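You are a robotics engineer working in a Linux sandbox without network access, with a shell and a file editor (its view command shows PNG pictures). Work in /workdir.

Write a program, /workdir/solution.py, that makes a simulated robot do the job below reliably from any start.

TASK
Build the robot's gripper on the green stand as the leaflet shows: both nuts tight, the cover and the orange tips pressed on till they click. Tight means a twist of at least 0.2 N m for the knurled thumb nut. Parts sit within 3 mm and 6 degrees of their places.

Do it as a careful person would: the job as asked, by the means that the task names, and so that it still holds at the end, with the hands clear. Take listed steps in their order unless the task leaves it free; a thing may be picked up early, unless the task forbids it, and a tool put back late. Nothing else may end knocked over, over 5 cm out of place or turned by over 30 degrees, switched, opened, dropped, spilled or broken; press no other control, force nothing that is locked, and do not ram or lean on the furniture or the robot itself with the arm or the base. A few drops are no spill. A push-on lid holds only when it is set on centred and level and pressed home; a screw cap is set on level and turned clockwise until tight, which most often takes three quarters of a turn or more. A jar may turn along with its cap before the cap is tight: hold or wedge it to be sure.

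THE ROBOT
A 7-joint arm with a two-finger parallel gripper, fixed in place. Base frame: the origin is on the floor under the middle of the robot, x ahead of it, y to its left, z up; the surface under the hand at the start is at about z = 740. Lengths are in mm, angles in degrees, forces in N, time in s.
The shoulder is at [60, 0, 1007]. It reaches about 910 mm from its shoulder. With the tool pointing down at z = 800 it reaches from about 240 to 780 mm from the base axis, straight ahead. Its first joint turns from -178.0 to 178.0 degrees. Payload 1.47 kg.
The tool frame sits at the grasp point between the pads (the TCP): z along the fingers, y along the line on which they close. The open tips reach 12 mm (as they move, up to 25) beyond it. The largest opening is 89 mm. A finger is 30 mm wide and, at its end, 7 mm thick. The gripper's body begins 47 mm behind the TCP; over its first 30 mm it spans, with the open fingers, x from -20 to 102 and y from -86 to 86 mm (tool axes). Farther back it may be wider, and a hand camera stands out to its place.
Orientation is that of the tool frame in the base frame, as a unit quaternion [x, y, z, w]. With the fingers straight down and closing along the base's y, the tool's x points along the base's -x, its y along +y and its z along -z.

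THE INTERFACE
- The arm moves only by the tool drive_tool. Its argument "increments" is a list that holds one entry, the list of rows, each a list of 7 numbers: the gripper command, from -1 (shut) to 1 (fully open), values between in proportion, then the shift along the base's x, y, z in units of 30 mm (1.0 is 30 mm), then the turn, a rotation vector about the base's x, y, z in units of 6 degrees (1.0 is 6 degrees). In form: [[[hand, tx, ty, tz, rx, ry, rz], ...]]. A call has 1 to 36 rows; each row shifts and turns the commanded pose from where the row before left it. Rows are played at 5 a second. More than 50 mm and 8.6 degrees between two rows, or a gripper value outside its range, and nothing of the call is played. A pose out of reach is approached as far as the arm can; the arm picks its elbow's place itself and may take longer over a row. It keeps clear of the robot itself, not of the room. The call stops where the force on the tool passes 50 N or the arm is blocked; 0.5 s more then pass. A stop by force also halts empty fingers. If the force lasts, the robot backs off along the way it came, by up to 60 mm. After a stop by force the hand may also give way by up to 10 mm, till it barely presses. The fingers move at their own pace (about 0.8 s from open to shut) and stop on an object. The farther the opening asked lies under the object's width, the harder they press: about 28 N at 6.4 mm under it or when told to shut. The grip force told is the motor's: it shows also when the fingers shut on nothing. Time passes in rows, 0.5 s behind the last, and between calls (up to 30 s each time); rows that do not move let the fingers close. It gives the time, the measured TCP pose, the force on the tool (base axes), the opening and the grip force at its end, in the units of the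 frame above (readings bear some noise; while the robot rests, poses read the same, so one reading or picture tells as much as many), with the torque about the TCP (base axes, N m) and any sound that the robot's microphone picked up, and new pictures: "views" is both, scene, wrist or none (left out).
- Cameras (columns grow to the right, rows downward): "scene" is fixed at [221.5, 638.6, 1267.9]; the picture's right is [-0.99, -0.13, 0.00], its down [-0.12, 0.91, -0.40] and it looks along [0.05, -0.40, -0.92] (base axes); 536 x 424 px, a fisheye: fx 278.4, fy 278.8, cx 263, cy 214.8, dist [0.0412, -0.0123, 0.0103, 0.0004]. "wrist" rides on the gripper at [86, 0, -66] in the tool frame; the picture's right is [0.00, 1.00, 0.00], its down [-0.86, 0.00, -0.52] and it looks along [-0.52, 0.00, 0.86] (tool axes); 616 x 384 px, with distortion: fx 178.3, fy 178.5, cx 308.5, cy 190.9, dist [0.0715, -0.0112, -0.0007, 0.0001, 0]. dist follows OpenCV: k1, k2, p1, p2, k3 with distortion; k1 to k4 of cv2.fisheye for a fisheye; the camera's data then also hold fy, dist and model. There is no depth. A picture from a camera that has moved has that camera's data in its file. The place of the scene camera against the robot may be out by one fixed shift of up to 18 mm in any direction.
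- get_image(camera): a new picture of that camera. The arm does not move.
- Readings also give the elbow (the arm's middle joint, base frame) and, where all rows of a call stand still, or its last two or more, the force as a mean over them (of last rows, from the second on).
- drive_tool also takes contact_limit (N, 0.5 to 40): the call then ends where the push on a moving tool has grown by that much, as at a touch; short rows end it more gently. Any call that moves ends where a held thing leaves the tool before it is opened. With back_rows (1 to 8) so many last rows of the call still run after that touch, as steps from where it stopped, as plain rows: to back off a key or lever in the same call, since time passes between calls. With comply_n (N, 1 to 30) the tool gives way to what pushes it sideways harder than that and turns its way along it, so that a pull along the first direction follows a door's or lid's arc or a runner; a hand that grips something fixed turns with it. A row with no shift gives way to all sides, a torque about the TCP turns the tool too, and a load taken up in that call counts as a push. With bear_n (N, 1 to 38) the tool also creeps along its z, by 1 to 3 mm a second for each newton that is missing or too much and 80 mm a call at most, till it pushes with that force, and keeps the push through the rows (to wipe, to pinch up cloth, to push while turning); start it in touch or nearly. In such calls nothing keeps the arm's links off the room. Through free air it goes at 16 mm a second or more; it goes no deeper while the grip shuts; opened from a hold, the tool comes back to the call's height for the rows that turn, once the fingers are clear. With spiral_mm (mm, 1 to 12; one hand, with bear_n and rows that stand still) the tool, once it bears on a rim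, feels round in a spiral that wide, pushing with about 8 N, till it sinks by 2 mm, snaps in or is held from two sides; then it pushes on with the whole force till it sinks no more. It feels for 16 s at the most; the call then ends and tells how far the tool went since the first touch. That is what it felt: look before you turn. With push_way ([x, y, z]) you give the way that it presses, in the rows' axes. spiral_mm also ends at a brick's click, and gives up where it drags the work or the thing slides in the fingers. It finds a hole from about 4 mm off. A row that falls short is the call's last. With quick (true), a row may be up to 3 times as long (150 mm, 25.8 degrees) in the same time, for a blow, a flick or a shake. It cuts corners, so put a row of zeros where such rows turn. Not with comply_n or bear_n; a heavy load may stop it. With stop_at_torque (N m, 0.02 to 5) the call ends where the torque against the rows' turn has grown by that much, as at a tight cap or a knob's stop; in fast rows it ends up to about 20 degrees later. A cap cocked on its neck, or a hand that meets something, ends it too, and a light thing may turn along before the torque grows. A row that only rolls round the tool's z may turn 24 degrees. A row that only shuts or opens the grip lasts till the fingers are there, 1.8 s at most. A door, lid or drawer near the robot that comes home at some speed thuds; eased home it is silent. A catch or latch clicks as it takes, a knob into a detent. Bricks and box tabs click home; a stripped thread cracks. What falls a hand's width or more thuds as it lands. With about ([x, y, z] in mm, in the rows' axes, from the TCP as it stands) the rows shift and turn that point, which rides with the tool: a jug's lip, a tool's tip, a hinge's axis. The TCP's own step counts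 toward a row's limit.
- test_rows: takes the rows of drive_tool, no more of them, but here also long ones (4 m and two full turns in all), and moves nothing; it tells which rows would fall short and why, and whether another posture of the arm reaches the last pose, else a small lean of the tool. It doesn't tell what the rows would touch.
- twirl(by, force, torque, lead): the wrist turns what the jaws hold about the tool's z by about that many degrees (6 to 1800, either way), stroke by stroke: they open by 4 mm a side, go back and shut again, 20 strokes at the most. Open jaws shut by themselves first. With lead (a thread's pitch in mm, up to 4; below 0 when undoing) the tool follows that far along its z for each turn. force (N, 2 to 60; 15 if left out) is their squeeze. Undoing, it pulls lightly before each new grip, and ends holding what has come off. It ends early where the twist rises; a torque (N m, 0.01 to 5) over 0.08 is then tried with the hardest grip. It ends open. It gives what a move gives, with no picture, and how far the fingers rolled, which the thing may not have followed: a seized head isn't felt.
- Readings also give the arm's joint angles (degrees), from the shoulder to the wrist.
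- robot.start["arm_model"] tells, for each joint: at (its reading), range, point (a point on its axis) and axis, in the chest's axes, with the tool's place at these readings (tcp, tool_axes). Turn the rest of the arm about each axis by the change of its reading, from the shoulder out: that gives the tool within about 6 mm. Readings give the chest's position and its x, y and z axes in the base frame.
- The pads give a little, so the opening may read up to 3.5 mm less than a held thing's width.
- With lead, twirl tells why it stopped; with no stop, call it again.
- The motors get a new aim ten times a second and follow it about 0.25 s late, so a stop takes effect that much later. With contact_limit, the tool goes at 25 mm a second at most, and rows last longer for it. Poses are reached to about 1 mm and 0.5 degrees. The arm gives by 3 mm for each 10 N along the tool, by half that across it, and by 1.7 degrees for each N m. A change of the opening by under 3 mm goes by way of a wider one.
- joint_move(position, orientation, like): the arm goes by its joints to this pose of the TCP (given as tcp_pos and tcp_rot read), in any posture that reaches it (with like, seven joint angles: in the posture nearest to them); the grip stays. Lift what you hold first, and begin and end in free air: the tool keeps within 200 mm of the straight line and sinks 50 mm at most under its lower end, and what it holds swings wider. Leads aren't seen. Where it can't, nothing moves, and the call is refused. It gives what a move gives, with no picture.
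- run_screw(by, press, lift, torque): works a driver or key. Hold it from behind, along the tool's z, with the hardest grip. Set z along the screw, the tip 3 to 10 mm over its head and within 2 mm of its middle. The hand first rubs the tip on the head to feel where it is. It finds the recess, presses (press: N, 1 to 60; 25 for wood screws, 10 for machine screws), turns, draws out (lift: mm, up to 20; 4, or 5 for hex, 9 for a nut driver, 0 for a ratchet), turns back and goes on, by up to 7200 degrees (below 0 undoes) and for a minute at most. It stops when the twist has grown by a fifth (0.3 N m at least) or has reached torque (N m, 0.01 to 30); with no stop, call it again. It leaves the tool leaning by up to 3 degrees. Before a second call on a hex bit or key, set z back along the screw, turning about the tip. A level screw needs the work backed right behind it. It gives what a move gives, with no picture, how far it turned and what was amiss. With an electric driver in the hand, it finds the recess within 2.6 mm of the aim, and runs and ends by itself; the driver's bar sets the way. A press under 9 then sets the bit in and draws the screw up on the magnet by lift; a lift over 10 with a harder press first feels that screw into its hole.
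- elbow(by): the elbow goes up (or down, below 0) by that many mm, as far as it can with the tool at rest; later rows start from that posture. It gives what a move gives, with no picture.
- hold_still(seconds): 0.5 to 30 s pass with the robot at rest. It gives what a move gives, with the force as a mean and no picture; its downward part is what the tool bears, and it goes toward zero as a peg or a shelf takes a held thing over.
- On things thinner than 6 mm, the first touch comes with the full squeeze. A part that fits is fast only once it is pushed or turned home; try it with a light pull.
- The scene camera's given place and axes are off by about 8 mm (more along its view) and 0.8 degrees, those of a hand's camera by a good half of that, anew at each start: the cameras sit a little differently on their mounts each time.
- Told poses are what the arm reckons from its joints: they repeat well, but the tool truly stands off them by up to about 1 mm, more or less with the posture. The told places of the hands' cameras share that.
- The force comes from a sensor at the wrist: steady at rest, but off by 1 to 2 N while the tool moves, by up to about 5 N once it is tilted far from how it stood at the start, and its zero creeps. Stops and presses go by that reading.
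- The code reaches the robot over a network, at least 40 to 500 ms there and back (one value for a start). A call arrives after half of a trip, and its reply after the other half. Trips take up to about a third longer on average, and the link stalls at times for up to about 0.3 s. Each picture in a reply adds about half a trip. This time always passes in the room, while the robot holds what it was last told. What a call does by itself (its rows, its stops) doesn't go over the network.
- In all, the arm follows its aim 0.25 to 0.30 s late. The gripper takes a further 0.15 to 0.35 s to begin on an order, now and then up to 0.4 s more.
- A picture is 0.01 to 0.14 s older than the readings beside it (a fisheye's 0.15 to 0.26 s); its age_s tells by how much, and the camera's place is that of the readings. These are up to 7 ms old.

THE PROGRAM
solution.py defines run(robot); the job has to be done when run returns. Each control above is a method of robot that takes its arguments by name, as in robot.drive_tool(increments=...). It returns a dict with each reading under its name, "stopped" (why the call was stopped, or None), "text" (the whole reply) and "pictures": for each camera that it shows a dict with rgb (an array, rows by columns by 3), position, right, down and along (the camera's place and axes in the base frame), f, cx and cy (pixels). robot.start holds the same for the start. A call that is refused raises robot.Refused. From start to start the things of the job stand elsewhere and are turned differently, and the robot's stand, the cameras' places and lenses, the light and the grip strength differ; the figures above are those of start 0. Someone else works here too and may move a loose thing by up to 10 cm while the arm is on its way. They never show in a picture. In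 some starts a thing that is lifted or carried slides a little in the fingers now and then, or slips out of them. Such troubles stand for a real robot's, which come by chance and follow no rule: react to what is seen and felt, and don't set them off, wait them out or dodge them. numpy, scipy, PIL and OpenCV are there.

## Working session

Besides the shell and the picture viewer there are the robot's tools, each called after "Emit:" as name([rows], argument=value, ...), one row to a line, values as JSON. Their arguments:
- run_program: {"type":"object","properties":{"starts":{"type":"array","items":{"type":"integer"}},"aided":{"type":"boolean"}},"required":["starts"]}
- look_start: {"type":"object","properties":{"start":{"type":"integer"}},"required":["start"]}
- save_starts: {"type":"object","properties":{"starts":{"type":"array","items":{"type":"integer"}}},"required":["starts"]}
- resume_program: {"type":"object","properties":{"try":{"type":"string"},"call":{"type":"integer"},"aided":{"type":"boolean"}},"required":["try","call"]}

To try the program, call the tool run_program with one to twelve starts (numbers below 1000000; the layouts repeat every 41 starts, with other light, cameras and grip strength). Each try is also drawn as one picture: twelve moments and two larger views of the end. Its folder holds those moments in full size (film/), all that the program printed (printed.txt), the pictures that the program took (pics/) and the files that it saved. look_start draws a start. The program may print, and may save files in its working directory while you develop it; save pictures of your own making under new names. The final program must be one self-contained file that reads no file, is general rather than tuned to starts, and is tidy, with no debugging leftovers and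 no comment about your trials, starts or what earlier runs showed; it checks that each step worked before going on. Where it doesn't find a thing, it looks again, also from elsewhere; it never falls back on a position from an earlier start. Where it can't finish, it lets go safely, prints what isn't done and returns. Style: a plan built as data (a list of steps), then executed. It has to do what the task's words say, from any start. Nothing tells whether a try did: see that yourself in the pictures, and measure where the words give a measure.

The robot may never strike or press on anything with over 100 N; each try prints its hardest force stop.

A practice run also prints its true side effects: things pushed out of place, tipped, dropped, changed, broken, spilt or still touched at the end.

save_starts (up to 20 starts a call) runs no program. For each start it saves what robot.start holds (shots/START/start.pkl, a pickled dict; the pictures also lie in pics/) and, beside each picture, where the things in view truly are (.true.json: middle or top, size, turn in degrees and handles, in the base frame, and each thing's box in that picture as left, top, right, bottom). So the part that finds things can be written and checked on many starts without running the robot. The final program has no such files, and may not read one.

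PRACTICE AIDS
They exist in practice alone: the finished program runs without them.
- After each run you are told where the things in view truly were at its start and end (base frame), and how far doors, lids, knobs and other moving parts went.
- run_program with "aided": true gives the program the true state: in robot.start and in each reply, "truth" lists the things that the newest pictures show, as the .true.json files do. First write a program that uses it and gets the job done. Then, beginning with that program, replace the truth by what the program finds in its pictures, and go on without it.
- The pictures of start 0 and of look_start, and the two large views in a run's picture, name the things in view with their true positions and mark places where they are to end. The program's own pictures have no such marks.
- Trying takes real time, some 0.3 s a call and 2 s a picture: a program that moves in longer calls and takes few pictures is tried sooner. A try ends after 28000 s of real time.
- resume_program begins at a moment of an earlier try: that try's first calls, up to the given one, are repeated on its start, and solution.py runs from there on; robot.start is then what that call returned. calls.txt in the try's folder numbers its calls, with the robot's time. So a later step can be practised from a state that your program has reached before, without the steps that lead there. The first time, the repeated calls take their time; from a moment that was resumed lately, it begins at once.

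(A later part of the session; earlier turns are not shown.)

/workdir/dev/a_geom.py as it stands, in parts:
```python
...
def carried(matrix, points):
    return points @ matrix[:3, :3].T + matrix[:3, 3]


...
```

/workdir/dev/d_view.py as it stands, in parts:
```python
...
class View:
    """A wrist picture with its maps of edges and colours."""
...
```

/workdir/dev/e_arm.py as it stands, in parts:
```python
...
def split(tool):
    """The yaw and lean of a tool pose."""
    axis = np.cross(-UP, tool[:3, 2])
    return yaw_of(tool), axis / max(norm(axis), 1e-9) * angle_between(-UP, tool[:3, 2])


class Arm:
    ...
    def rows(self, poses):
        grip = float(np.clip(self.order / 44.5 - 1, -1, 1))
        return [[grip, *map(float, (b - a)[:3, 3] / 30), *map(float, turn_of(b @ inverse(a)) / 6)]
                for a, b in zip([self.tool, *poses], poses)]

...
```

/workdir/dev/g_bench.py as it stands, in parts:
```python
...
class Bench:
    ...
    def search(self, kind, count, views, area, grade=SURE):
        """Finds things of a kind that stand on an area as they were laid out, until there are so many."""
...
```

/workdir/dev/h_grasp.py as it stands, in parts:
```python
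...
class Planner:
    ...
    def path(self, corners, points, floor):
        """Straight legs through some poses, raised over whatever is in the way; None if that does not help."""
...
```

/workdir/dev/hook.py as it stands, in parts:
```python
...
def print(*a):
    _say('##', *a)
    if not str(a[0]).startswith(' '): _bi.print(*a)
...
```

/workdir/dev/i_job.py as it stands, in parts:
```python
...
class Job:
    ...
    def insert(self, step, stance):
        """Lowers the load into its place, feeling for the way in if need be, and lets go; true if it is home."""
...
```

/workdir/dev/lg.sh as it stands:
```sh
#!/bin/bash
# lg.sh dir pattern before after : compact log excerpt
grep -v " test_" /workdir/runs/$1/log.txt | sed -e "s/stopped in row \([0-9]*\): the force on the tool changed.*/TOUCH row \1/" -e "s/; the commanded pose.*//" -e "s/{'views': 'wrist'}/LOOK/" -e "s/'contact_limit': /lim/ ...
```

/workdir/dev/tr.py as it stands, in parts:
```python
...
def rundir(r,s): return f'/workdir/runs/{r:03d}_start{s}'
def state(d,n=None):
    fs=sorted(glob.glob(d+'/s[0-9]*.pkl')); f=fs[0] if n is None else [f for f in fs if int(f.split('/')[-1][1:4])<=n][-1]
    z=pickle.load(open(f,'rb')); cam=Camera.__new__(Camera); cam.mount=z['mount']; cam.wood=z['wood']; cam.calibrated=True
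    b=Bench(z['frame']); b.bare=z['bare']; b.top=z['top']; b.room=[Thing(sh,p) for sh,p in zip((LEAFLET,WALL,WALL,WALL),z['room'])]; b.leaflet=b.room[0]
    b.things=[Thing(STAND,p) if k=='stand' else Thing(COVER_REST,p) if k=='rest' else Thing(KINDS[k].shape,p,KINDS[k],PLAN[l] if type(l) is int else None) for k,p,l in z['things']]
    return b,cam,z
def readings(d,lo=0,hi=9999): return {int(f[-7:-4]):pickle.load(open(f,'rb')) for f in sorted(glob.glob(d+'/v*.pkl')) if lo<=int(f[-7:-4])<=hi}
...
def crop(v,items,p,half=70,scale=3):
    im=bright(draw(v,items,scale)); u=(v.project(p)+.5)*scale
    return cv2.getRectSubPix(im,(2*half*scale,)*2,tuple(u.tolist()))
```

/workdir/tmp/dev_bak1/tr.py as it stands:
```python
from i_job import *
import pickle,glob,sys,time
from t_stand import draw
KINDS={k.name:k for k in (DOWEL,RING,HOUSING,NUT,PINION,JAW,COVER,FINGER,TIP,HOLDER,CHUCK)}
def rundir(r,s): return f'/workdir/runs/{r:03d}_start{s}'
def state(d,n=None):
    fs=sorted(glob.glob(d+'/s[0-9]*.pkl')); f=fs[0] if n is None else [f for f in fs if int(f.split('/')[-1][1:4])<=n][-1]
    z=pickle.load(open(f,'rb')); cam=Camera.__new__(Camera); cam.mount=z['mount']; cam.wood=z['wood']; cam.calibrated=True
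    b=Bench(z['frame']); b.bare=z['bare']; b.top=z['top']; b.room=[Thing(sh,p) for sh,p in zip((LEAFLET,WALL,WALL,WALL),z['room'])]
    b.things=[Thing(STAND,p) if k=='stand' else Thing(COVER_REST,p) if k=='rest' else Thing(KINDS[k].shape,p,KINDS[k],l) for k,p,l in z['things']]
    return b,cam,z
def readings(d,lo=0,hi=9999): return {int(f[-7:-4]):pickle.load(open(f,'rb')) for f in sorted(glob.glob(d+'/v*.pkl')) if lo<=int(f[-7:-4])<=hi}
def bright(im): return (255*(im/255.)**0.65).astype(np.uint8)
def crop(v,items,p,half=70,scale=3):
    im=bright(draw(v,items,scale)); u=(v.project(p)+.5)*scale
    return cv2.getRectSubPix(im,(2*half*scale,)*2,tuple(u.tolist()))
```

View /workdir/tmp/a.png

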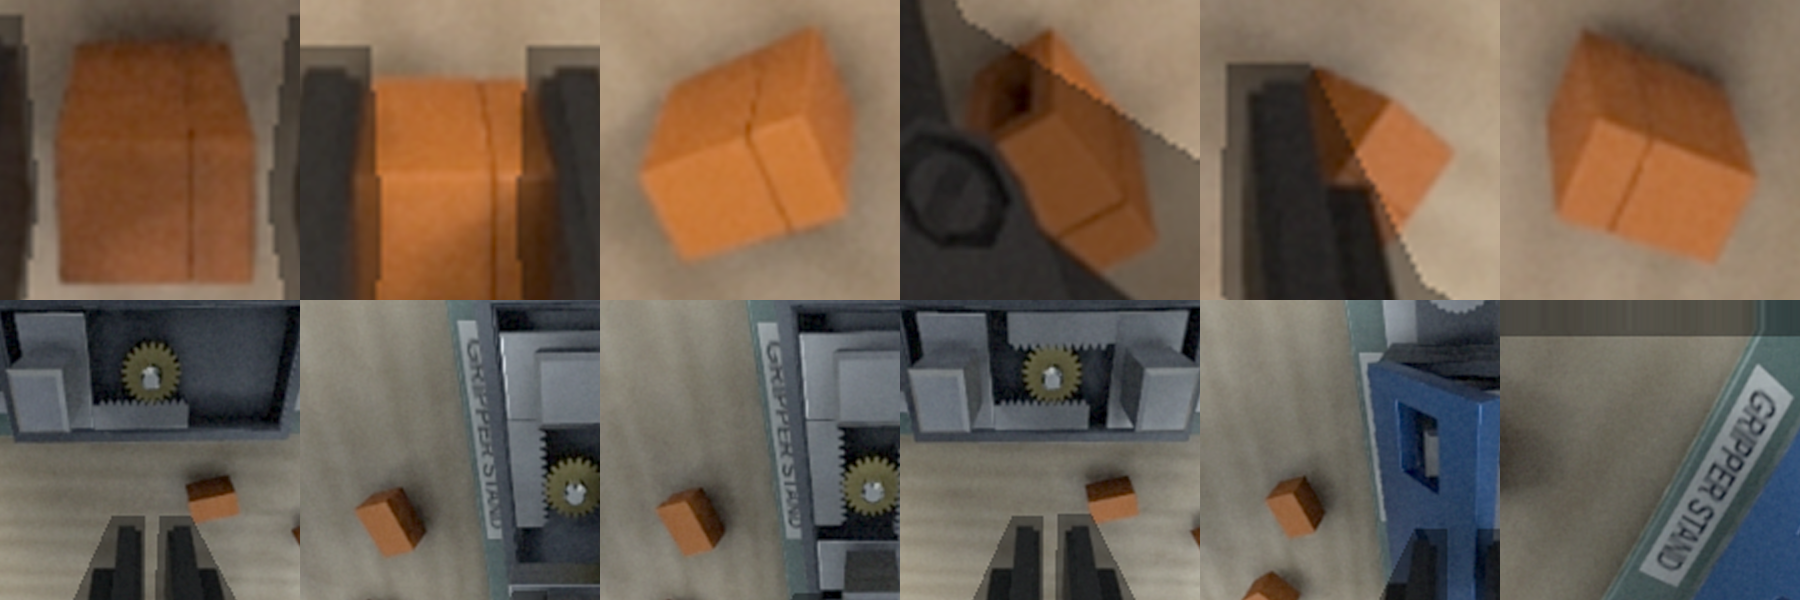

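```bash
cd /workdir; W=200 dev/lg.sh 022_start150 "grasp cover" 0 75 1 | grep -v elbow | cut -c1-170
```

```text
## grasp cover [220.3, -39.4, 16.0] y176 t0 direct True lean 0/0 to t0 w56 h0.0 p0.3 q0.3
338 900.9 16  [220.2, -39.5, 97.1] y-3.6 t0.2 F [0.0, -0.1, -0.1] w 70.3 j-31,23,69 
339 901.9 2 LOOK [219.9, -39.6, 97.2] y-3.6 t0.2 F [0.1, -0.2, -0.2] w 70.3 j-31,23,69 
## relocate cover 0.73 [0.8, -0.0, 0.0] TRUTH d[-0.6, 0.2, 0.0] yaw0.1 tilt0
341 906.1 13 {lim4.0} [220.8, -39.0, 36.5] y-3.6 t0.2 F [0.0, -0.2, 0.0] w 70.3 j-28,25,68 
342 907.2 2 LOOK [220.8, -39.0, 36.9] y-3.6 t0.2 F [-0.1, -0.2, -0.1] w 70.3 j-28,25,68 
## relocate cover 0.77 [-0.5, 0.1, 0.0] TRUTH d[-0.2, 0.5, 0.0] yaw-0.0 tilt0
344 909.9 1  [221.0, -38.9, 35.1] y-3.6 t0.2 F [0.0, -0.2, -0.3] w 55.9 j-28,25,68 
345 911.0 2  [221.0, -38.9, 35.1] y-3.6 t0.2 F [0.0, -0.2, -0.2] w 55.9 j-28,25,68 
346 912.2 3 {lim12} [221.4, -38.8, 45.5] y-3.6 t0.2 F [0.1, -0.3, -1.2] w 55.9 j-28,25,68 
348 919.0 29  [-1.3, -0.6, 135.5] y179.7 t0.1 F [0.2, -0.3, -1.1] w 55.9 j5,-3,-77 
349 919.8 2 LOOK [-0.5, 0.9, 139.1] y-180.0 t0.5 F [1.1, 0.8, 1.4] w 12.7 j5,-4,-78 stopped in row 1: the held thing left the tool
## lose cover [-1.0, -0.0, 120.0]
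## Setback: the cover slipped out of the fingers.
351 923.5 14  [-19.5, 29.4, 203.1] y-136.5 t30.6 F [-0.1, -0.1, -0.2] w 7.9 j17,-8,-121 
352 924.6 2 LOOK [-19.4, 29.3, 202.7] y-136.5 t30.6 F [0.0, 0.1, -0.1] w 7.9 j17,-8,-121 
354 928.5 15  [-10.4, 50.0, 149.3] y148.9 t31.3 F [-0.1, -0.5, -0.1] w 7.9 j-1,8,-51 
355 929.6 2 LOOK [-10.5, 49.9, 149.6] y148.9 t31.3 F [0.1, -0.5, 0.0] w 7.9 j-1,8,-51 
357 933.7 16  [-8.5, 50.0, 149.6] y51.0 t31.0 F [0.1, -0.3, -0.2] w 7.9 j-25,27,27 
358 934.7 2 LOOK [-8.4, 50.0, 149.6] y51.1 t31.0 F [0.1, -0.2, -0.2] w 7.9 j-25,27,27 
360 938.6 15  [6.5, 34.9, 205.3] y-24.1 t30.9 F [0.2, -0.2, -0.1] w 7.9 j-46,38,103 
361 939.7 2 LOOK [6.6, 34.9, 205.1] y-24.1 t30.9 F [0.0, -0.2, -0.1] w 7.9 j-46,38,103 
## sight cover 0.3 [40.3, 76.0, 72.0] y-80 t90 TRUTH d[-41.4, -91.6, 21.0] yaw79.6 tilt53
364 973.2 7  [89.4, 98.7, 198.1] y-30.5 t30.8 F [0.1, -0.4, -0.2] w 7.9 j-30,26,112 
365 974.2 2 LOOK [89.3, 98.7, 198.0] y-30.5 t30.8 F [0.2, -0.3, -0.2] w 7.9 j-30,26,112 
367 978.1 15  [48.1, 98.8, 141.6] y45.5 t31.1 F [0.0, -0.2, -0.2] w 7.9 j-10,7,41 
368 979.2 2 LOOK [47.0, 98.5, 141.7] y45.4 t31.1 F [0.0, -0.4, -0.2] w 7.9 j-10,7,41 
370 983.3 16  [13.7, 64.9, 142.1] y145.8 t30.8 F [0.2, -0.2, -0.2] w 7.9 j14,-14,-35 
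371 984.4 2 LOOK [13.9, 64.8, 141.8] y145.7 t30.8 F [0.2, -0.2, -0.4] w 7.9 j14,-14,-35 
373 988.2 15  [-11.9, 88.9, 197.3] y-138.4 t30.9 F [0.1, -0.3, -0.2] w 7.9 j34,-30,-109 
374 989.3 2 LOOK [-12.0, 88.9, 197.3] y-138.3 t30.9 F [0.0, -0.2, -0.2] w 7.9 j34,-30,-109 
## sight cover 0.24 [-26.5, 70.8, 43.0] y0 t90 TRUTH d[25.4, -86.3, 50.0] yaw-0.2 tilt53
376 1024.6 22  [32.3, -64.0, 140.0] y95.3 t30.9 F [0.0, -0.4, -0.4] w 7.9 j2,-11,12 
377 1025.6 2 LOOK [33.2, -64.0, 139.8] y95.3 t30.9 F [-0.1, -0.4, -0.6] w 7.9 j2,-11,12 
379 1028.3 9  [-107.7, 21.7, 139.1] y107.9 t30.8 F [0.1, -0.3, -0.5] w 7.9 j7,-10,7 
380 1029.4 2 LOOK [-107.8, 21.8, 138.9] y107.9 t30.8 F [0.0, -0.3, -0.5] w 7.9 j7,-10,7 
382 1032.2 9  [-269.5, 25.9, 138.9] y119.5 t30.9 F [0.2, -0.4, -0.4] w 7.9 j9,-13,7 
383 1033.3 2 LOOK [-269.5, 25.8, 139.2] y119.5 t31.0 F [0.3, -0.4, -0.4] w 7.9 j9,-13,7 
385 1036.2 10  [-265.8, -161.4, 138.8] y127.9 t31.3 F [0.2, -0.1, -0.4] w 7.9 j12,-16,12 
386 1037.3 2 LOOK [-265.8, -161.4, 138.8] y127.7 t31.2 F [0.2, -0.1, -0.5] w 7.9 j12,-16,12 
388 1040.0 9  [-100.5, -171.5, 141.8] y114.7 t27.6 F [0.0, -0.2, -0.5] w 7.9 j13,-4,3 
389 1041.0 2 LOOK [-100.9, -171.5, 141.8] y114.7 t27.6 F [0.1, -0.2, -0.5] w 7.9 j13,-4,3 
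391 1043.7 9  [56.9, -188.0, 149.0] y96.7 t19.9 F [0.1, -0.4, -0.5] w 7.9 j6,1,-1 
392 1044.8 2 LOOK [57.0, -188.1, 148.9] y96.7 t19.9 F [0.1, -0.5, -0.4] w 7.9 j6,1,-1 
394 1047.5 9  [209.0, -184.6, 147.1] y77.7 t21.1 F [0.2, -0.3, -0.3] w 7.9 j-1,0,0 
395 1048.5 2 LOOK [208.7, -184.5, 147.2] y77.8 t21.1 F [0.4, -0.5, -0.4] w 7.9 j-1,0,0 
397 1051.2 9  [371.9, -165.5, 138.6] y61.4 t31.3 F [0.3, -0.4, -0.1] w 7.9 j-6,4,-3 
398 1052.3 2 LOOK [371.4, -165.7, 138.6] y61.4 t31.3 F [0.3, -0.6, -0.5] w 7.9 j-6,4,-3 
400 1055.2 10  [374.8, 22.6, 139.1] y68.7 t30.7 F [0.2, -0.5, -0.4] w 7.9 j-5,6,-4 
401 1056.2 2 LOOK [374.9, 22.9, 139.8] y68.7 t30.9 F [0.1, -0.7, -0.5] w 7.9 j-5,6,-4 
403 1059.1 9  [213.1, 20.3, 139.3] y81.0 t31.0 F [0.3, -0.6, -0.4] w 7.9 j-2,2,-1 
404 1060.2 2 LOOK [213.3, 20.4, 139.3] y81.0 t31.0 F [0.1, -0.4, -0.4] w 7.9 j-2,2,-1 
## sight cover 0.24 [12.1, 71.4, 43.0] y-170 t90 TRUTH d[-16.7, -86.2, 50.0] yaw-10.1 tilt51
## sight cover 0.0 [0.0, 0.0, 74.0] y0 t0 TRUTH d[-4.6, -14.9, 19.0] yaw0.1 tilt51
406 1094.8 19  [48.7, 27.0, 175.0] y-27.1 t31.2 F [0.1, -0.1, -0.5] w 7.9 j-31,24,111 
407 1095.9 2 LOOK [49.0, 27.0, 175.1] y-27.1 t31.2 F [0.3, -0.2, -0.4] w 7.9 j-31,24,111 
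409 1104.1 36  [-43.0, 9.4, 175.1] y-162.2 t30.6 F [0.0, -0.4, -0.5] w 7.9 j22,-17,-83 
410 1105.9 6  [-55.4, 6.9, 174.8] y-133.4 t31.1 F [0.3, -0.5, -0.6] w 7.9 j30,-24,-110 
411 1107.0 2 LOOK [-55.5, 6.8, 174.8] y-133.4 t31.1 F [0.4, -0.4, -0.5] w 7.9 j30,-24,-110 
## sight cover 0.19 [150.4, 71.9, 28.0] y174 t90 TRUTH d[-155.0, -86.8, 65.0] yaw6.1 tilt51
413 1119.1 23  [33.8, -64.4, 139.6] y95.1 t31.0 F [0.3, -0.2, -0.3] w 7.9 j-3,-2,5 
414 1120.2 2 LOOK [33.6, -64.3, 139.6] y95.3 t31.0 F [0.4, -0.2, -0.3] w 7.9 j-3,-2,5 
416 1122.9 9  [-107.5, 21.9, 138.1] y107.8 t30.8 F [0.4, -0.2, -0.5] w 7.9 j0,-2,2 
417 1124.0 2 LOOK [-107.4, 21.7, 138.3] y107.8 t30.8 F [0.2, -0.1, -0.5] w 7.9 j0,-2,2 
419 1126.7 9  [-270.6, 25.9, 138.9] y119.6 t31.3 F [0.4, -0.3, -0.4] w 7.9 j4,-5,2 
420 1127.7 2 LOOK [-270.5, 26.0, 138.8] y119.4 t31.2 F [0.3, -0.3, -0.5] w 7.9 j4,-5,2 
422 1130.6 10  [-265.5, -161.5, 139.5] y128.3 t31.0 F [0.2, -0.3, -0.5] w 7.9 j5,-8,6 
423 1131.7 2 LOOK [-265.4, -161.1, 139.3] y128.2 t30.9 F [0.3, -0.3, -0.5] w 7.9 j5,-8,6 
425 1134.4 9  [-101.5, -172.6, 141.1] y114.1 t27.6 F [0.2, -0.3, -0.4] w 7.9 j5,0,0 
426 1135.5 2 LOOK [-101.7, -172.4, 141.3] y114.2 t27.7 F [0.2, -0.3, -0.4] w 7.9 j5,-1,0 
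428 1138.2 9  [57.8, -187.8, 147.8] y96.5 t19.9 F [0.3, -0.4, -0.5] w 7.9 j-1,0,0 
429 1139.2 2 LOOK [57.4, -187.5, 148.0] y96.5 t20.0 F [0.4, -0.4, -0.5] w 7.9 j-1,0,0 
431 1141.9 9  [208.6, -185.0, 147.5] y78.3 t21.3 F [0.3, -0.5, -0.8] w 7.9 j-9,-2,1 
432 1143.0 2 LOOK [208.2, -185.0, 147.5] y78.5 t21.3 F [0.5, -0.3, -0.8] w 7.9 j-9,-2,1 
434 1145.7 9  [371.7, -165.7, 139.3] y61.4 t30.7 F [0.6, -0.6, -0.6] w 7.9 j-16,14,-11 
```

```bash
cd /workdir/dev; cat d_view.py
```

```text
from c_hand import *
# ---------------------------------------------------------------- pictures

def chroma(rgb):
    logs = np.log(cv2.GaussianBlur(rgb.astype(np.float32), (0, 0), 1.0) + 6)
    return logs[..., 0] - logs[..., 1], logs[..., 1] - logs[..., 2], logs[..., 1]


def wood_colour(rgb):
    """The warmest of the picture's frequent colours: the bench top, to which all colours are referred."""
    red, yellow, light = chroma(rgb)
    counts = np.histogram2d(red[light > 3.5], yellow[light > 3.5], 200, [[-0.8, 1.2]] * 2)[0]
    counts = cv2.GaussianBlur(counts, (0, 0), 1.2)
    peaks = np.argwhere((counts == ndimage.maximum_filter(counts, 9)) & (counts > 0.04 * counts.max()))
    return peaks[peaks.sum(1).argmax()] * 0.01 - 0.795


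class Camera:
    """What all wrist pictures share: the correction of the camera's told place, and the colour of the wood."""

    def __init__(self, picture):
        self.mount = np.eye(4)
        self.calibrated = False
        self.wood = wood_colour(picture["rgb"])


class View:
    """A wrist picture with its maps of edges and colours."""
    BINS = 12

    def __init__(self, reading, camera):
        picture = reading["pictures"]["wrist"]
        self.camera = camera
        self.rgb = picture["rgb"]
        self.size = np.array(self.rgb.shape[1::-1])
        self.focal = np.array([picture["f"], picture["fy"]])
        self.centre = np.array([picture["cx"], picture["cy"]])
        self.distortion = picture["dist"][:2]
        self.told = pose(picture["position"])
        axes = np.array([picture["right"], picture["down"], picture["along"]]).T
        self.told[:3, :3] = Rotation.from_matrix(axes).as_matrix()
        self.tool = pose(reading["tcp_pos"], Rotation.from_quat(reading["tcp_rot"]).as_rotvec(degrees=True))
        self.opening = reading["grip_width"]
        self.image = np.log(cv2.GaussianBlur(self.rgb.astype(np.float32), (0, 0), 0.7) + 25)
        self.colours = self.classify()
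        self.edges = None
        self.mask_hand()

    @property
    def pose(self):
        return self.told @ self.camera.mount

    @property
    def eye(self):
        return self.pose[:3, 3]

    def project(self, points, camera_pose=None):
        camera_pose = self.pose if camera_pose is None else camera_pose
        local = (points - camera_pose[:3, 3]) @ camera_pose[:3, :3]
        flat = local[..., :2] / np.maximum(local[..., 2:], 1.0)
        r2 = np.minimum((flat ** 2).sum(-1, keepdims=True), 4.5)
        return flat * (1 + self.distortion[0] * r2 + self.distortion[1] * r2 ** 2) * self.focal + self.centre

    def classify(self):
        red, yellow, light = chroma(self.rgb)
        red, yellow = red - self.camera.wood[0], yellow - self.camera.wood[1]
        wood = np.hypot(red, yellow) < 0.075
        neutral = (yellow < -0.1) & (yellow > -0.45) & (np.abs(red - 0.55 * yellow) < 0.1)
        usual = np.median(light[wood]) if wood.any() else light.mean()
        return {"wood": wood,
                "grey": neutral,
                "black": (yellow < -0.1) & (red > -0.3) & (light < usual - 0.5),
                "green": (red < -0.27) & (yellow > -0.3) & (yellow < 0.02),
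                "blue": (yellow < -0.42) & (red < -0.25),
                "brass": (yellow > 0.2) & (red > -0.04) & (red < 0.2),
                "orange": (red > 0.22) & (yellow > 0.05)}

    def mask_hand(self):
        covered = np.zeros(self.rgb.shape[:2], np.uint8)
        for solid in finger_solids(self.opening):
            pixels = self.project(carried(self.tool, solid)).clip(-2000, 2000).astype(np.int32)
            cv2.fillConvexPoly(covered, cv2.convexHull(pixels), 1)
        rim = 5 if self.camera.calibrated else 41
        covered = cv2.dilate(covered, np.ones((rim, rim), np.uint8))
        covered[int(0.87 * self.size[1]):] = covered[:4] = covered[:, :4] = covered[:, -4:] = 1
        self.open = covered == 0
        self.edges = None

    def without(self, outlines, width):
        """A copy of the picture in which whatever lies along some outlines counts for nothing."""
        view, covered = copy(self), np.zeros(self.open.shape, np.uint8)
        for _, pixels, tangents in outlines:
            for pixel, half in zip(pixels, tangents / 2):
                cv2.line(covered, np.int32(pixel - half + 0.5), np.int32(pixel + half + 0.5), 1, width)
        view.open, view.edges = self.open & (covered == 0), None
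        return view

    def cells(self, pixels):
        """Row and column indices for pixel positions; those outside fall on the masked border."""
        cells = (pixels + 0.5).clip(0, self.size - 1).astype(np.intp)
        return cells[..., 1], cells[..., 0]

    def shows(self, colour, points):
        cells = self.cells(self.project(points))
        return self.colours[colour][cells] & self.open[cells]

    def edge_maps(self):
        """For each direction of an edge, how clearly one runs at or next to each pixel: -127 (none) to 127."""
        if self.edges is None:
            gx, gy = (cv2.Sobel(self.image, cv2.CV_32F, *order) / 8 for order in ((1, 0), (0, 1)))
            xx, xy, yy = (cv2.GaussianBlur(p.sum(2), (0, 0), 0.7) for p in (gx * gx, gx * gy, gy * gy))
            maps = []
            for angle in np.arange(self.BINS) * np.pi / self.BINS:
                c, s = np.cos(angle), np.sin(angle)
                across = (s * s * xx - 2 * s * c * xy + c * c * yy).clip(0)
                strength = (np.sqrt(across) - 1.5 * np.sqrt((xx + yy - across).clip(0))).clip(0)
                clear = cv2.GaussianBlur(strength / (strength + 0.035), (0, 0), 0.8)
                maps.append(np.where(self.open, (clear - 0.22) * 160, 0).astype(np.int8))
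            self.edges = np.array(maps)
        return self.edges

    def outline(self, shape, where, others=()):
        """The edge samples of a shape that this picture shows: their indices, pixels and pixel tangents."""
        index = shape.shown(carried(inverse(where), self.eye))
        points = carried(where, shape.points[index])
        ahead = (points - self.eye) @ self.pose[:3, 2] > 0.4 * norm(points - self.eye)
        index, points = index[ahead], points[ahead]
        for other in others:
            free = ~other.hides(points, self.eye)
            index, points = index[free], points[free]
        pixels = self.project(points)
        return index, pixels, self.project(points + shape.tangents[index] @ where[:3, :3].T) - pixels

    def match(self, shape, where, reach, others=()):
        """The picture's edges within reach of the shape's: sample indices, edge pixels, normals and weights."""
        index, pixels, tangents = self.outline(shape, where, others)
        keep = self.open[self.cells(pixels)] & (norm(tangents) > 0.25)
        index, pixels, tangents = index[keep], pixels[keep], tangents[keep]
        if len(index) < 3:
            return None
        lengths = norm(tangents)
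        tangents = tangents / lengths[:, None]
        normals = tangents[:, ::-1] * [1, -1]
        steps = np.arange(-reach - 1.5, reach + 1.6, 0.5)
        lines = (pixels[:, None] + normals[:, None] * steps[:, None]).astype(np.float32)
        profile = sum(cv2.remap(self.image, lines + np.float32(k * tangents[:, None]), None, cv2.INTER_CUBIC,
                                borderMode=cv2.BORDER_REPLICATE) for k in (-1, 0, 1)) / 3
        slope = norm(profile[:, 2:] - profile[:, :-2])
        inner, steps = slope[:, 1:-1], steps[2:-2]
        peaks = (inner >= slope[:, 2:]) & (inner > slope[:, :-2])
        merit = peaks * np.sqrt(inner) * np.exp(-(steps / reach) ** 2)
        best, rows = merit.argmax(1), np.arange(len(index))
        before, peak, after = (slope[rows, best + k] for k in range(3))
        shift = steps[best] + 0.25 * (before - after) / np.minimum(before - 2 * peak + after, -1e-9)
        weights = ((peak - 0.02) / 0.08).clip(0, 1) * (merit.max(1) > 0)
        shift = np.where(weights > 0, shift, 0)
        return Match(self, shape.points[index], pixels + normals * shift[:, None], normals, weights, lengths, shift)


class Match:
    """Edge samples of a shape paired with the edges found for them in one picture."""

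    def __init__(self, view, points, pixels, normals, weights, lengths, shift):
        self.view, self.points, self.pixels, self.normals = view, points, pixels, normals
        self.weights, self.lengths, self.shift = weights, lengths, shift

    def misses(self, where, mount):
        seen = self.view.project(carried(where, self.points), self.view.told @ mount)
        return ((seen - self.pixels) * self.normals).sum(1) * self.weights


# ---------------------------------------------------------------- fitting shapes to pictures

SLIDE, FLAT, FREE = (0, 1), (0, 1, 5), (0, 1, 2, 3, 4, 5)


def nudged(where, pivot, change):
    """A pose shifted and turned about a pivot by six numbers."""
    return level(*pivot) @ pose(change[:3], change[3:]) @ level(*-pivot) @ where


def settle(misses, count, scale, stiffness=0.05):
    """Robust Gauss-Newton steps from zero on a function that gives misses in pixels."""
    values = np.zeros(count)
    for _ in range(3):
        now = misses(values)
        slopes = np.column_stack([(misses(values + step) - now) * 100 for step in 0.01 * np.eye(count)])
        weighted = slopes.T / (1 + (now / scale) ** 2)
        values -= np.linalg.solve(weighted @ slopes + stiffness * np.eye(count), weighted @ now + stiffness * values)
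    return values


def refine(shape, where, views, freedom=FLAT, reaches=(4, 3, 2, 2), others=()):
    """The pose near a given one at which the shape's edges lie on those of the pictures."""
    spread = np.eye(6)[list(freedom)]
    for reach in reaches:
        matches = [m for m in (view.match(shape, where, reach, others) for view in views) if m]
        if not matches:
            break
        pivot = carried(where, shape.middle * [freedom == FREE, freedom == FREE, 1])

        def misses(values):
            trial = nudged(where, pivot, values @ spread)
            return np.concatenate([m.misses(trial, m.view.camera.mount) for m in matches])

        where = nudged(where, pivot, settle(misses, len(freedom), 0.25 * reach) @ spread)
    return where


def support(shape, where, views, others=()):
    """The share of the shape's visible edges that the pictures confirm, and their length in pixels."""
    matches = [m for m in (view.match(shape, where, 2, others) for view in views) if m]
    length = sum(m.lengths.sum() for m in matches)
    hits = sum((m.lengths * m.weights * np.exp(-(m.shift / 0.9) ** 2)).sum() for m in matches)
    return hits / max(length, 1), length


def best_shifted(shape, poses, views, offsets, others=()):
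    """Of some poses, each shifted by each of some offsets, the one whose edges the pictures show most clearly."""
    best = (-np.inf, None)
    for where in poses:
        scores = np.zeros(len(offsets))
        for view in views:
            index, pixels, tangents = view.outline(shape, where, others)
            points = carried(where, shape.points[index])
            slopes = np.stack([view.project(points + axis) - pixels for axis in np.eye(3)], 1)
            rows, columns = view.cells(np.float32(pixels[:, None]) + np.float32(offsets) @ np.float32(slopes))
            bins = np.round(np.arctan2(tangents[:, 1], tangents[:, 0]) / np.pi * View.BINS).astype(int) % View.BINS
            scores += norm(tangents) @ view.edge_maps()[bins[:, None], rows, columns]
        if scores.max() > best[0]:
            best = (scores.max(), level(*offsets[scores.argmax()]) @ where)
    return best[1]


def scan(shape, rest, views, centre, half, step, yaws):
    """The best pose of a resting shape among the given yaws and a square grid of places."""
    offsets = ground_grid(*[np.arange(-half, half + 0.1, step)] * 2).reshape(-1, 3)
    return best_shifted(shape, [level(*centre[:2], 0, yaw) @ rest for yaw in yaws], views, offsets)


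def slipped_pose(shape, where, view):
    """The pose of a held shape if a picture shows that it has slid down or turned between the pads, else None."""
    pivot = carried(view.tool, (tip_reach(view.opening) - 4) * UP)
    across = view.tool[:3, 1]
    down = across * across[2] - UP
    for turns, margin in ((range(-2, 3, 2), 0.1), (range(-24, 25, 2), 0.33)):
        poses = [nudged(level(*slide * down) @ where, pivot, [0, 0, 0, *turn * across])
                 for slide in range(0, 15, 3) for turn in turns]
        seen = best_shifted(shape, poses, [view], np.outer(np.arange(-1.5, 1.6, 0.5), down))
        slide = (carried(seen @ inverse(where), pivot) - pivot) @ down
        moved = slide > 3.2 or norm(turn_of(seen @ inverse(where))) > 5
        if moved and support(shape, seen, [view])[0] > support(shape, where, [view])[0] + margin:
            return seen
    return None


def calibrate(shape, where, views):
    """Corrects the camera's mount so that all pictures agree on a fixed shape; gives the shape's pose."""
    camera = views[0].camera
    guesses = [where] * len(views)
    if not camera.calibrated:
        yaws = bearing(where[:, 0]) + np.arange(-3, 3.1, 1.5)
        guesses = [refine(shape, scan(shape, level(z=TABLE), [view], where[:2, 3], 24, 2, yaws), [view], FREE)
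                   for view in views]
    for reach in (3, 4, 3, 2, 2):
        matches = [m for m in (view.match(shape, guess, reach) for view, guess in zip(views, guesses)) if m]

        def trial(values):
            return where @ level(values[0], values[1], 0, values[2]), camera.mount @ pose(values[3:6], values[6:])

        def misses(values):
            return np.concatenate([m.misses(*trial(values)) for m in matches])

        where, camera.mount = trial(settle(misses, 9, 0.25 * reach if camera.calibrated else 5))
        camera.calibrated = True
        guesses = [where] * len(views)
    for view in views:
        view.mask_hand()
    return where
```

```bash
cd /workdir/dev; cat > /tmp/t1.py <<'E'
import sys; sys.path.insert(0,'/workdir/dev')
from tr import *
d=rundir(22,150); R=readings(d,0,9999); ns=sorted(R); b,cam,z=state(d,9999); rows=[]
for pick,c in (((352,355,358,361),(0,-15,93)),((414,429,max(ns[-14:]),ns[-8]),(0,-58,16))):
    c=carried(b.frame,np.array(c,float)); ims=[]
    for n in pick:
        v=View(R[n],cam); ims.append(cv2.resize(crop(v,[],c,90,4),(450,450),interpolation=cv2.INTER_AREA))
    rows.append(np.hstack(ims))
cv2.imwrite('../tmp/a.png',np.vstack(rows))
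for n in ns:
    if n>348: print(n,[(t['centre'],t['tilt']) for t in R[n]['truth'] if 'gripper cover' in t['name']],end='; ')
E
python /tmp/t1.py
```

```text
349 [([430.0, 528.0, 834.0], 52)]; 352 [([427.0, 525.0, 833.0], 53)]; 355 [([427.0, 525.0, 833.0], 53)]; 358 [([427.0, 525.0, 833.0], 53)]; 361 [([427.0, 525.0, 833.0], 53)]; 365 [([427.0, 525.0, 833.0], 53)]; 368 [([427.0, 525.0, 833.0], 53)]; 371 [([427.0, 525.0, 833.0], 53)]; 374 [([427.0, 525.0, 833.0], 53)]; 377 [([427.0, 525.0, 833.0], 53)]; 380 [([425.0, 528.0, 833.0], 51)]; 383 [([425.0, 528.0, 833.0], 51)]; 386 [([425.0, 528.0, 833.0], 51)]; 389 [([425.0, 528.0, 833.0], 51)]; 392 [([425.0, 528.0, 833.0], 51)]; 395 [([425.0, 528.0, 833.0], 51)]; 398 [([425.0, 528.0, 833.0], 51)]; 401 [([425.0, 528.0, 833.0], 51)]; 404 [([425.0, 528.0, 833.0], 51)]; 407 [([425.0, 528.0, 833.0], 51)]; 411 [([425.0, 528.0, 833.0], 51)]; 414 [([425.0, 528.0, 833.0], 51)]; 417 [([398.0, 493.0, 756.0], 26)]; 420 [([398.0, 493.0, 756.0], 26)]; 423 [([398.0, 493.0, 756.0], 26)]; 426 [([398.0, 493.0, 756.0], 26)]; 429 [([398.0, 493.0, 756.0], 26)]; 432 [([398.0, 493.0, 756.0], 26)]; 435 [([398.0, 493.0, 756.0], 26)]; 438 [([398.0, 493.0, 756.0], 26)]; 441 [([398.0, 493.0, 756.0], 26)]; 
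```

View /workdir/tmp/a.png

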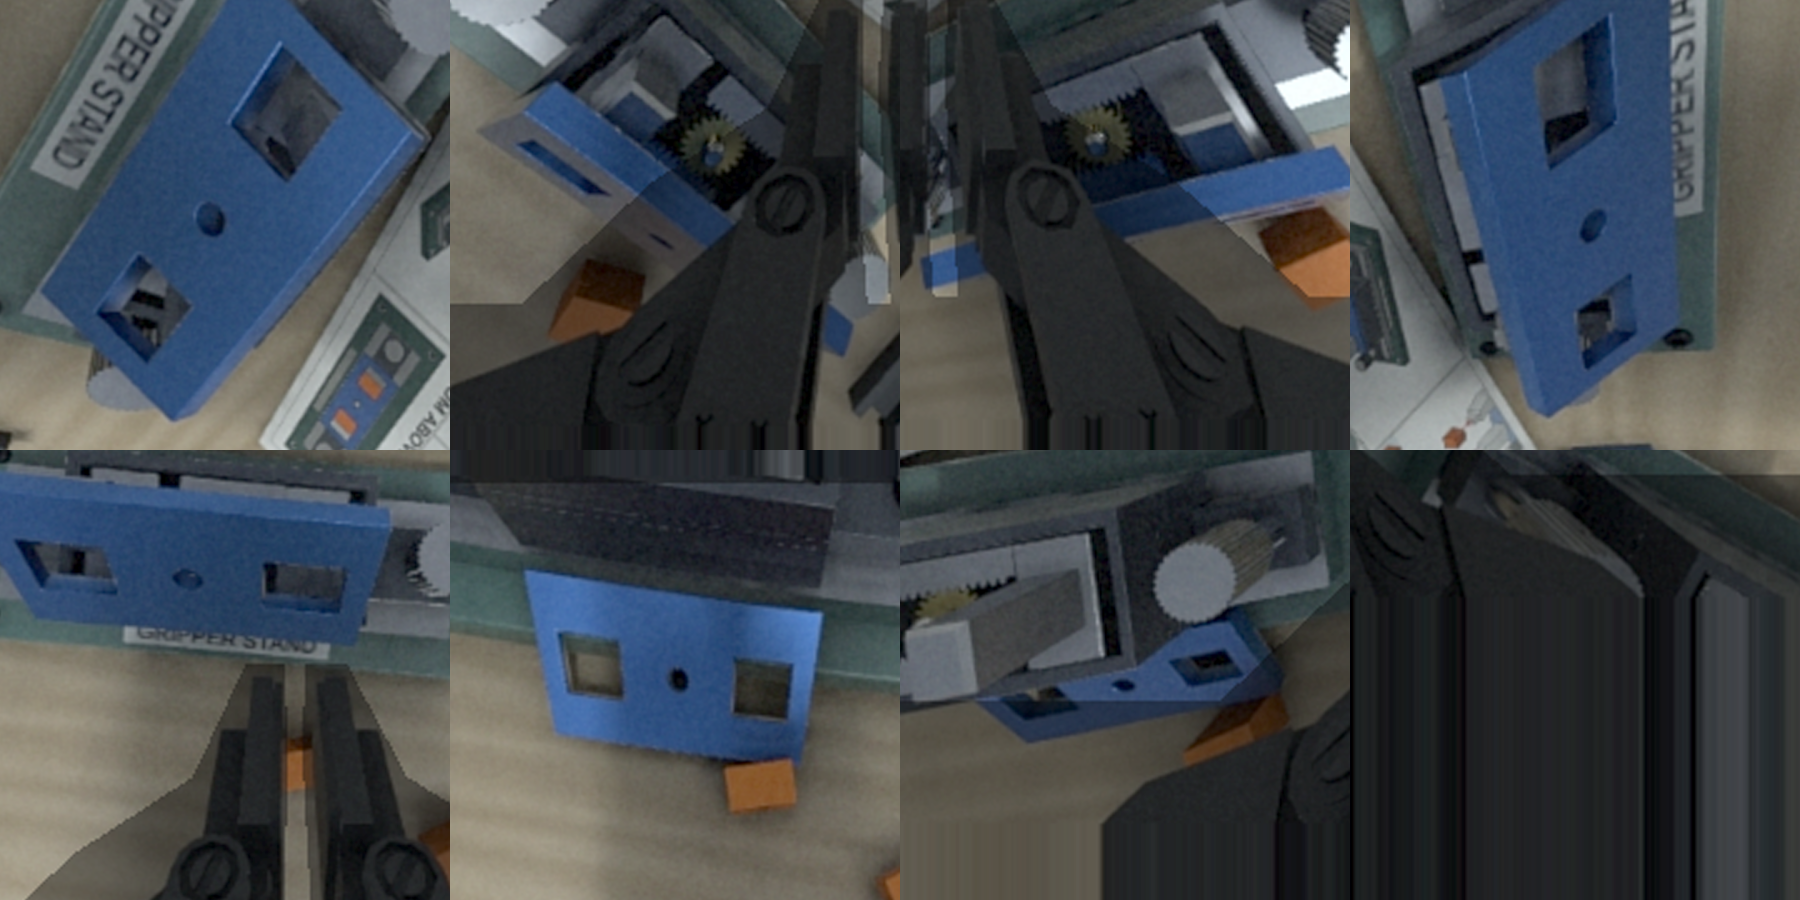

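```bash
cd /workdir; cat > /tmp/nat.py <<'E'
import glob,re,sys
n=0;starts=0
for d in sorted(glob.glob('runs/0[12][0-9]_start*')):
    if int(d[5:8])<int(sys.argv[1]): continue
    try: L=open(d+'/log.txt').read().split('\n')
    except: continue
    starts+=1; forced=False
    for i,l in enumerate(L):
        if 'FORCED DROP' in l: forced=True
        if 'slipped out' in l:
            if forced: forced=False; continue
            lose=[x for x in L[i-2:i] if '## lose' in x]
            g=[x for x in L[:i] if x.startswith('## grasp')][-1]
            last=[x for x in L[i-6:i] if x and not x.startswith('##')][-1]
            s=[]
            for x in L[i+1:]:
                if x.startswith('## sight'): s.append(x)
                elif x.startswith(('## grasp','## touch','## drift','## Stop')): break
            m=re.search(r'direct (\w+) lean (\S+) to (\S+) (\S+)',g)
            print(d[5:],lose[-1][8:] if lose else '', m.groups()[::3] if m else '', '|',re.sub(r'\[.*','',' '.join(last.split()[2:]))[:22],'|',len(s),s[-1].split(' TRUTH')[0][-42:] if s else '', re.search(r'd\[.*',s[-1]).group(0) if s and 'TRUTH' in s[-1] else '')
            n+=1
print(n,starts)
E
python /tmp/nat.py 17 | cut -c1-215
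```

```text
017_start14   | drive 18  | 0  
017_start34   | drive 22  | 0  
017_start34   | drive 15 {'contact_lim | 0  
018_start100 pinion [-181.0, 17.0, 74.0] ('True', 'w20') | drive 18  | 1 ght pinion 0.54 [-260.1, 25.8, 6.5] y90 t0 d[1.0, -1.3, 0.5] yaw0.0 tilt0
018_start100 pinion [-62.0, 5.0, 109.0] ('True', 'w20') | drive 13  | 1 ght pinion 0.49 [-156.1, 15.9, 6.5] y90 t0 d[0.1, -0.6, 0.5] yaw0.0 tilt0
018_start100 orange tip [25.0, 65.0, 128.0] ('True', 'w18') | drive 16  | 1 range tip 0.75 [44.4, 92.7, 11.0] y-121 t0 d[0.5, -1.5, 0.0] yaw0.1 tilt0
018_start101 finger [137.0, 57.0, 82.0] ('True', 'w30') | drive 26  | 1 ght finger 0.54 [154.6, 74.0, 31.0] y33 t0 d[-0.4, 0.8, 0.0] yaw1.1 tilt0
018_start104 centring ring [141.0, 22.0, 31.0] ('True', 'w28') | drive 15  | 1 tring ring 0.55 [143.0, 24.1, 14.0] y45 t0 d[0.1, -1.2, 0.0] yaw0.0 tilt0
018_start108 jaw [-3.0, 72.0, 112.0] ('True', 'w16') | drive 14  | 1 # sight jaw 0.66 [-2.8, 79.0, 21.8] y-7 t0 d[1.3, -0.5, 0.3] yaw0.1 tilt0
018_start108 finger [208.0, -38.0, 96.0] ('True', 'w30') | drive 17  | 1  finger 0.69 [272.6, -61.8, 15.0] y141 t90 d[0.8, -0.7, 0.0] yaw-0.3 tilt90
018_start111 thumb nut [-32.0, -129.0, 32.0] ('True', 'w25') | drive 12  | 4  thumb nut 0.38 [-85.3, -0.5, 62.0] y-0 t0 d[0.1, -0.4, -1.0] yaw0.0 tilt0
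018_start111 thumb nut [-85.0, 2.0, 95.0] ('True', 'w25') | drive 12  | 1  thumb nut 0.46 [-84.8, -0.2, 61.1] y35 t1 d[-0.4, -0.8, -0.1] yaw-0.0 tilt0
018_start111 thumb nut [177.0, 88.0, 31.0] ('True', 'w25') | drive 15  | 4 t thumb nut 0.39 [-84.4, 0.1, 62.0] y-0 t0 d[-0.8, -1.1, -1.0] yaw0.0 tilt0
018_start111 thumb nut [-86.0, 2.0, 103.0] ('True', 'w25') | drive 17  | 1  thumb nut 0.48 [-84.9, -0.1, 61.0] y43 t0 d[-0.3, -0.8, 0.0] yaw0.0 tilt0
018_start111 thumb nut [177.0, 88.0, 31.0] ('True', 'w25') | drive 15  | 4 t thumb nut 0.39 [-84.0, 0.5, 62.0] y-0 t0 d[-1.2, -1.4, -1.0] yaw0.0 tilt0
018_start111 thumb nut [-86.0, 2.0, 99.0] ('True', 'w25') | drive 7  | 0  
019_start109 thumb nut [-56.0, -25.0, 120.0] ('True', 'w25') | drive 14  | 1 mb nut 0.68 [-46.3, -70.6, 12.5] y-158 t90 d[-0.2, -0.3, 0.5] yaw-0.0 tilt90
019_start109 thumb nut [122.0, -48.0, 70.0] ('True', 'w25') | drive 16  | 1 umb nut 0.65 [198.2, -105.2, 12.5] y-8 t90 d[-0.0, -0.8, 0.5] yaw-0.0 tilt90
019_start109 jaw [168.0, -92.0, 84.0] ('True', 'w20') | drive 18  | 1 ght jaw 0.73 [265.7, -144.6, 21.7] y140 t0 d[-0.3, -0.3, 0.3] yaw-0.3 tilt0
019_start113 cover [0.0, -0.0, 83.0] ('True', 'w56') | drive 19 {'contact_lim | 1  sight cover 0.63 [0.8, -0.3, 74.0] y-0 t0 d[-0.7, 1.5, 0.0] yaw0.3 tilt0
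019_start113 finger [126.0, -43.0, 127.0] ('True', 'w30') | drive 21  | 1  finger 0.59 [220.5, -85.8, 31.0] y-173 t0 d[-0.4, 1.8, 0.0] yaw0.5 tilt0
019_start115 jaw [45.0, -65.0, 119.0] ('True', 'w20') | drive 17  | 1 ight jaw 0.74 [64.1, -101.4, 21.8] y104 t0 d[0.1, 0.2, 0.3] yaw0.3 tilt0
020_start121 thumb nut [-129.0, -39.0, 91.0] ('True', 'w25') | drive 18  | 1 humb nut 0.77 [-134.2, -36.6, 18.0] y90 t0 d[0.4, -1.3, 0.0] yaw0.0 tilt0
020_start124 dowel pin [-207.0, 14.0, 57.0] ('True', 'w12') | drive 19  | 1 owel pin 0.48 [-146.0, 147.3, 5.7] y-1 t90 d[110.1, -147.8, 27.3] yaw-0.0 tilt0
020_start126 thumb nut [-287.0, -176.0, 41.0] ('False', 'w25') | drive 15  | 1 mb nut 0.62 [-372.3, -183.2, 18.0] y135 t0 d[0.1, -0.9, 0.0] yaw0.0 tilt0
020_start130 centring ring [-37.0, -81.0, 84.0] ('True', 'w28') | drive 13  | 1 ring ring 0.5 [-92.3, -179.6, 14.0] y45 t0 d[-1.1, -0.0, 0.0] yaw0.0 tilt0
021_start132 thumb nut [-78.0, -149.0, 88.0] ('True', 'w25') | drive 18  | 1 humb nut 0.67 [-90.4, -159.7, 18.0] y45 t0 d[0.8, -0.1, 0.0] yaw0.0 tilt0
021_start132 jaw [-133.0, -22.0, 129.0] ('True', 'w20') | drive 20  | 1 jaw 0.53 [-158.2, -100.1, 10.6] y-121 t145 d[0.0, -1.0, 0.4] yaw-0.2 tilt145
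021_start132 jaw [168.0, 51.0, 120.0] ('True', 'w20') | drive 19  | 1 ight jaw 0.53 [169.5, 51.3, 21.8] y-102 t0 d[0.4, -1.1, 0.3] yaw0.6 tilt0
021_start136 thumb nut [-125.0, 56.0, 86.0] ('True', 'w25') | drive 11  | 1 b nut 0.67 [-146.9, 42.8, 18.0] y-135 t180 d[0.2, -0.7, 0.0] yaw0.0 tilt180
021_start136 cover [183.0, 1.0, 108.0] ('True', 'w56') | drive 28  | 1 ight cover 0.57 [151.8, 0.6, 13.8] y70 t12 d[-0.1, 0.3, 0.2] yaw0.7 tilt13
021_start136 cover [-173.0, -29.0, 126.0] ('True', 'w56') | drive 15  | 1 ht cover 0.67 [-186.6, -21.4, 4.0] y138 t0 d[0.4, -0.2, 0.0] yaw-0.4 tilt0
021_start141 orange tip [30.0, 74.0, 181.0] ('True', 'w18') | drive 16  | 1 nge tip 0.59 [-123.0, 129.4, 9.0] y-18 t90 d[-0.8, 1.1, 0.0] yaw64.5 tilt90
021_start141 orange tip [-37.0, -169.0, 41.0] ('False', 'w30') | drive 34  | 1 ge tip 0.66 [-148.9, -155.6, 11.0] y151 t0 d[-0.8, 1.1, 0.0] yaw1.0 tilt0
021_start142 housing [-210.0, -129.0, 87.0] ('True', 'w56') | drive 27  | 1 ousing 0.68 [-203.7, -125.2, 23.0] y162 t0 d[0.5, 0.9, 1.0] yaw-0.1 tilt0
022_start149 pinion [-274.0, 34.0, 59.0] ('True', 'w20') | drive 17  | 1 ght pinion 0.55 [-289.3, 32.3, 6.5] y45 t0 d[0.3, -1.0, 0.5] yaw0.0 tilt0
022_start149 orange tip [55.0, -59.0, 179.0] ('True', 'w30') | drive 19  | 1 range tip 0.58 [62.5, -95.7, 11.0] y0 t180 d[-0.1, -1.0, 0.0] yaw-1.2 tilt180
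022_start149 orange tip [427.0, -196.0, 42.0] ('False', 'w22') | drive 36  | 1 ge tip 0.59 [391.4, -199.5, 15.0] y129 t90 d[-0.2, -1.2, 0.0] yaw-0.1 tilt90
022_start150 housing [-249.0, -131.0, 65.0] ('True', 'w56') | drive 17  | 1 using 0.59 [-282.0, -144.6, 23.0] y-177 t0 d[-0.4, 0.1, 1.0] yaw-0.0 tilt0
022_start150 cover [-1.0, -0.0, 120.0] ('True', 'w56') | drive 2 {'views': 'wri | 8 # sight cover 0.18 [0.6, 0.4, 88.8] y-1 t0 d[0.5, -59.1, -72.7] yaw1.0 tilt26
022_start152 dowel pin [-33.0, -14.0, 61.0] ('True', 'w12') | drive 18  | 4 dowel pin 0.43 [33.7, -39.7, 20.7] y-0 t90 d[7.2, 41.0, 20.3] yaw0.0 tilt27
022_start152 thumb nut [-219.0, 12.0, 72.0] ('True', 'w25') | drive 11  | 1 thumb nut 0.57 [-250.0, 13.6, 18.0] y45 t0 d[-0.5, -1.2, 0.0] yaw0.0 tilt0
022_start152 finger [284.0, -69.0, 101.0] ('True', 'w30') | drive 20  | 1 t finger 0.54 [237.9, -84.2, 15.0] y18 t90 d[-0.5, -2.0, 0.0] yaw-0.0 tilt90
022_start154 thumb nut [-70.0, -94.0, 54.0] ('True', 'w25') | drive 36  | 1  thumb nut 0.64 [-2.1, -88.8, 18.0] y45 t0 d[0.3, -0.9, 0.0] yaw0.0 tilt0
022_start155 jaw [-118.0, -113.0, 31.0] ('False', 'w43') | drive 9  | 1 ght jaw 0.67 [-53.7, -115.7, 7.9] y44 t111 d[1.0, 0.1, 0.1] yaw-0.3 tilt112
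022_start155 jaw [-41.0, -95.0, 39.0] ('False', 'w43') | drive 13  | 1 ght jaw 0.71 [-55.8, -102.6, 7.9] y15 t111 d[0.3, -0.3, 0.1] yaw-0.9 tilt112
46 64
```

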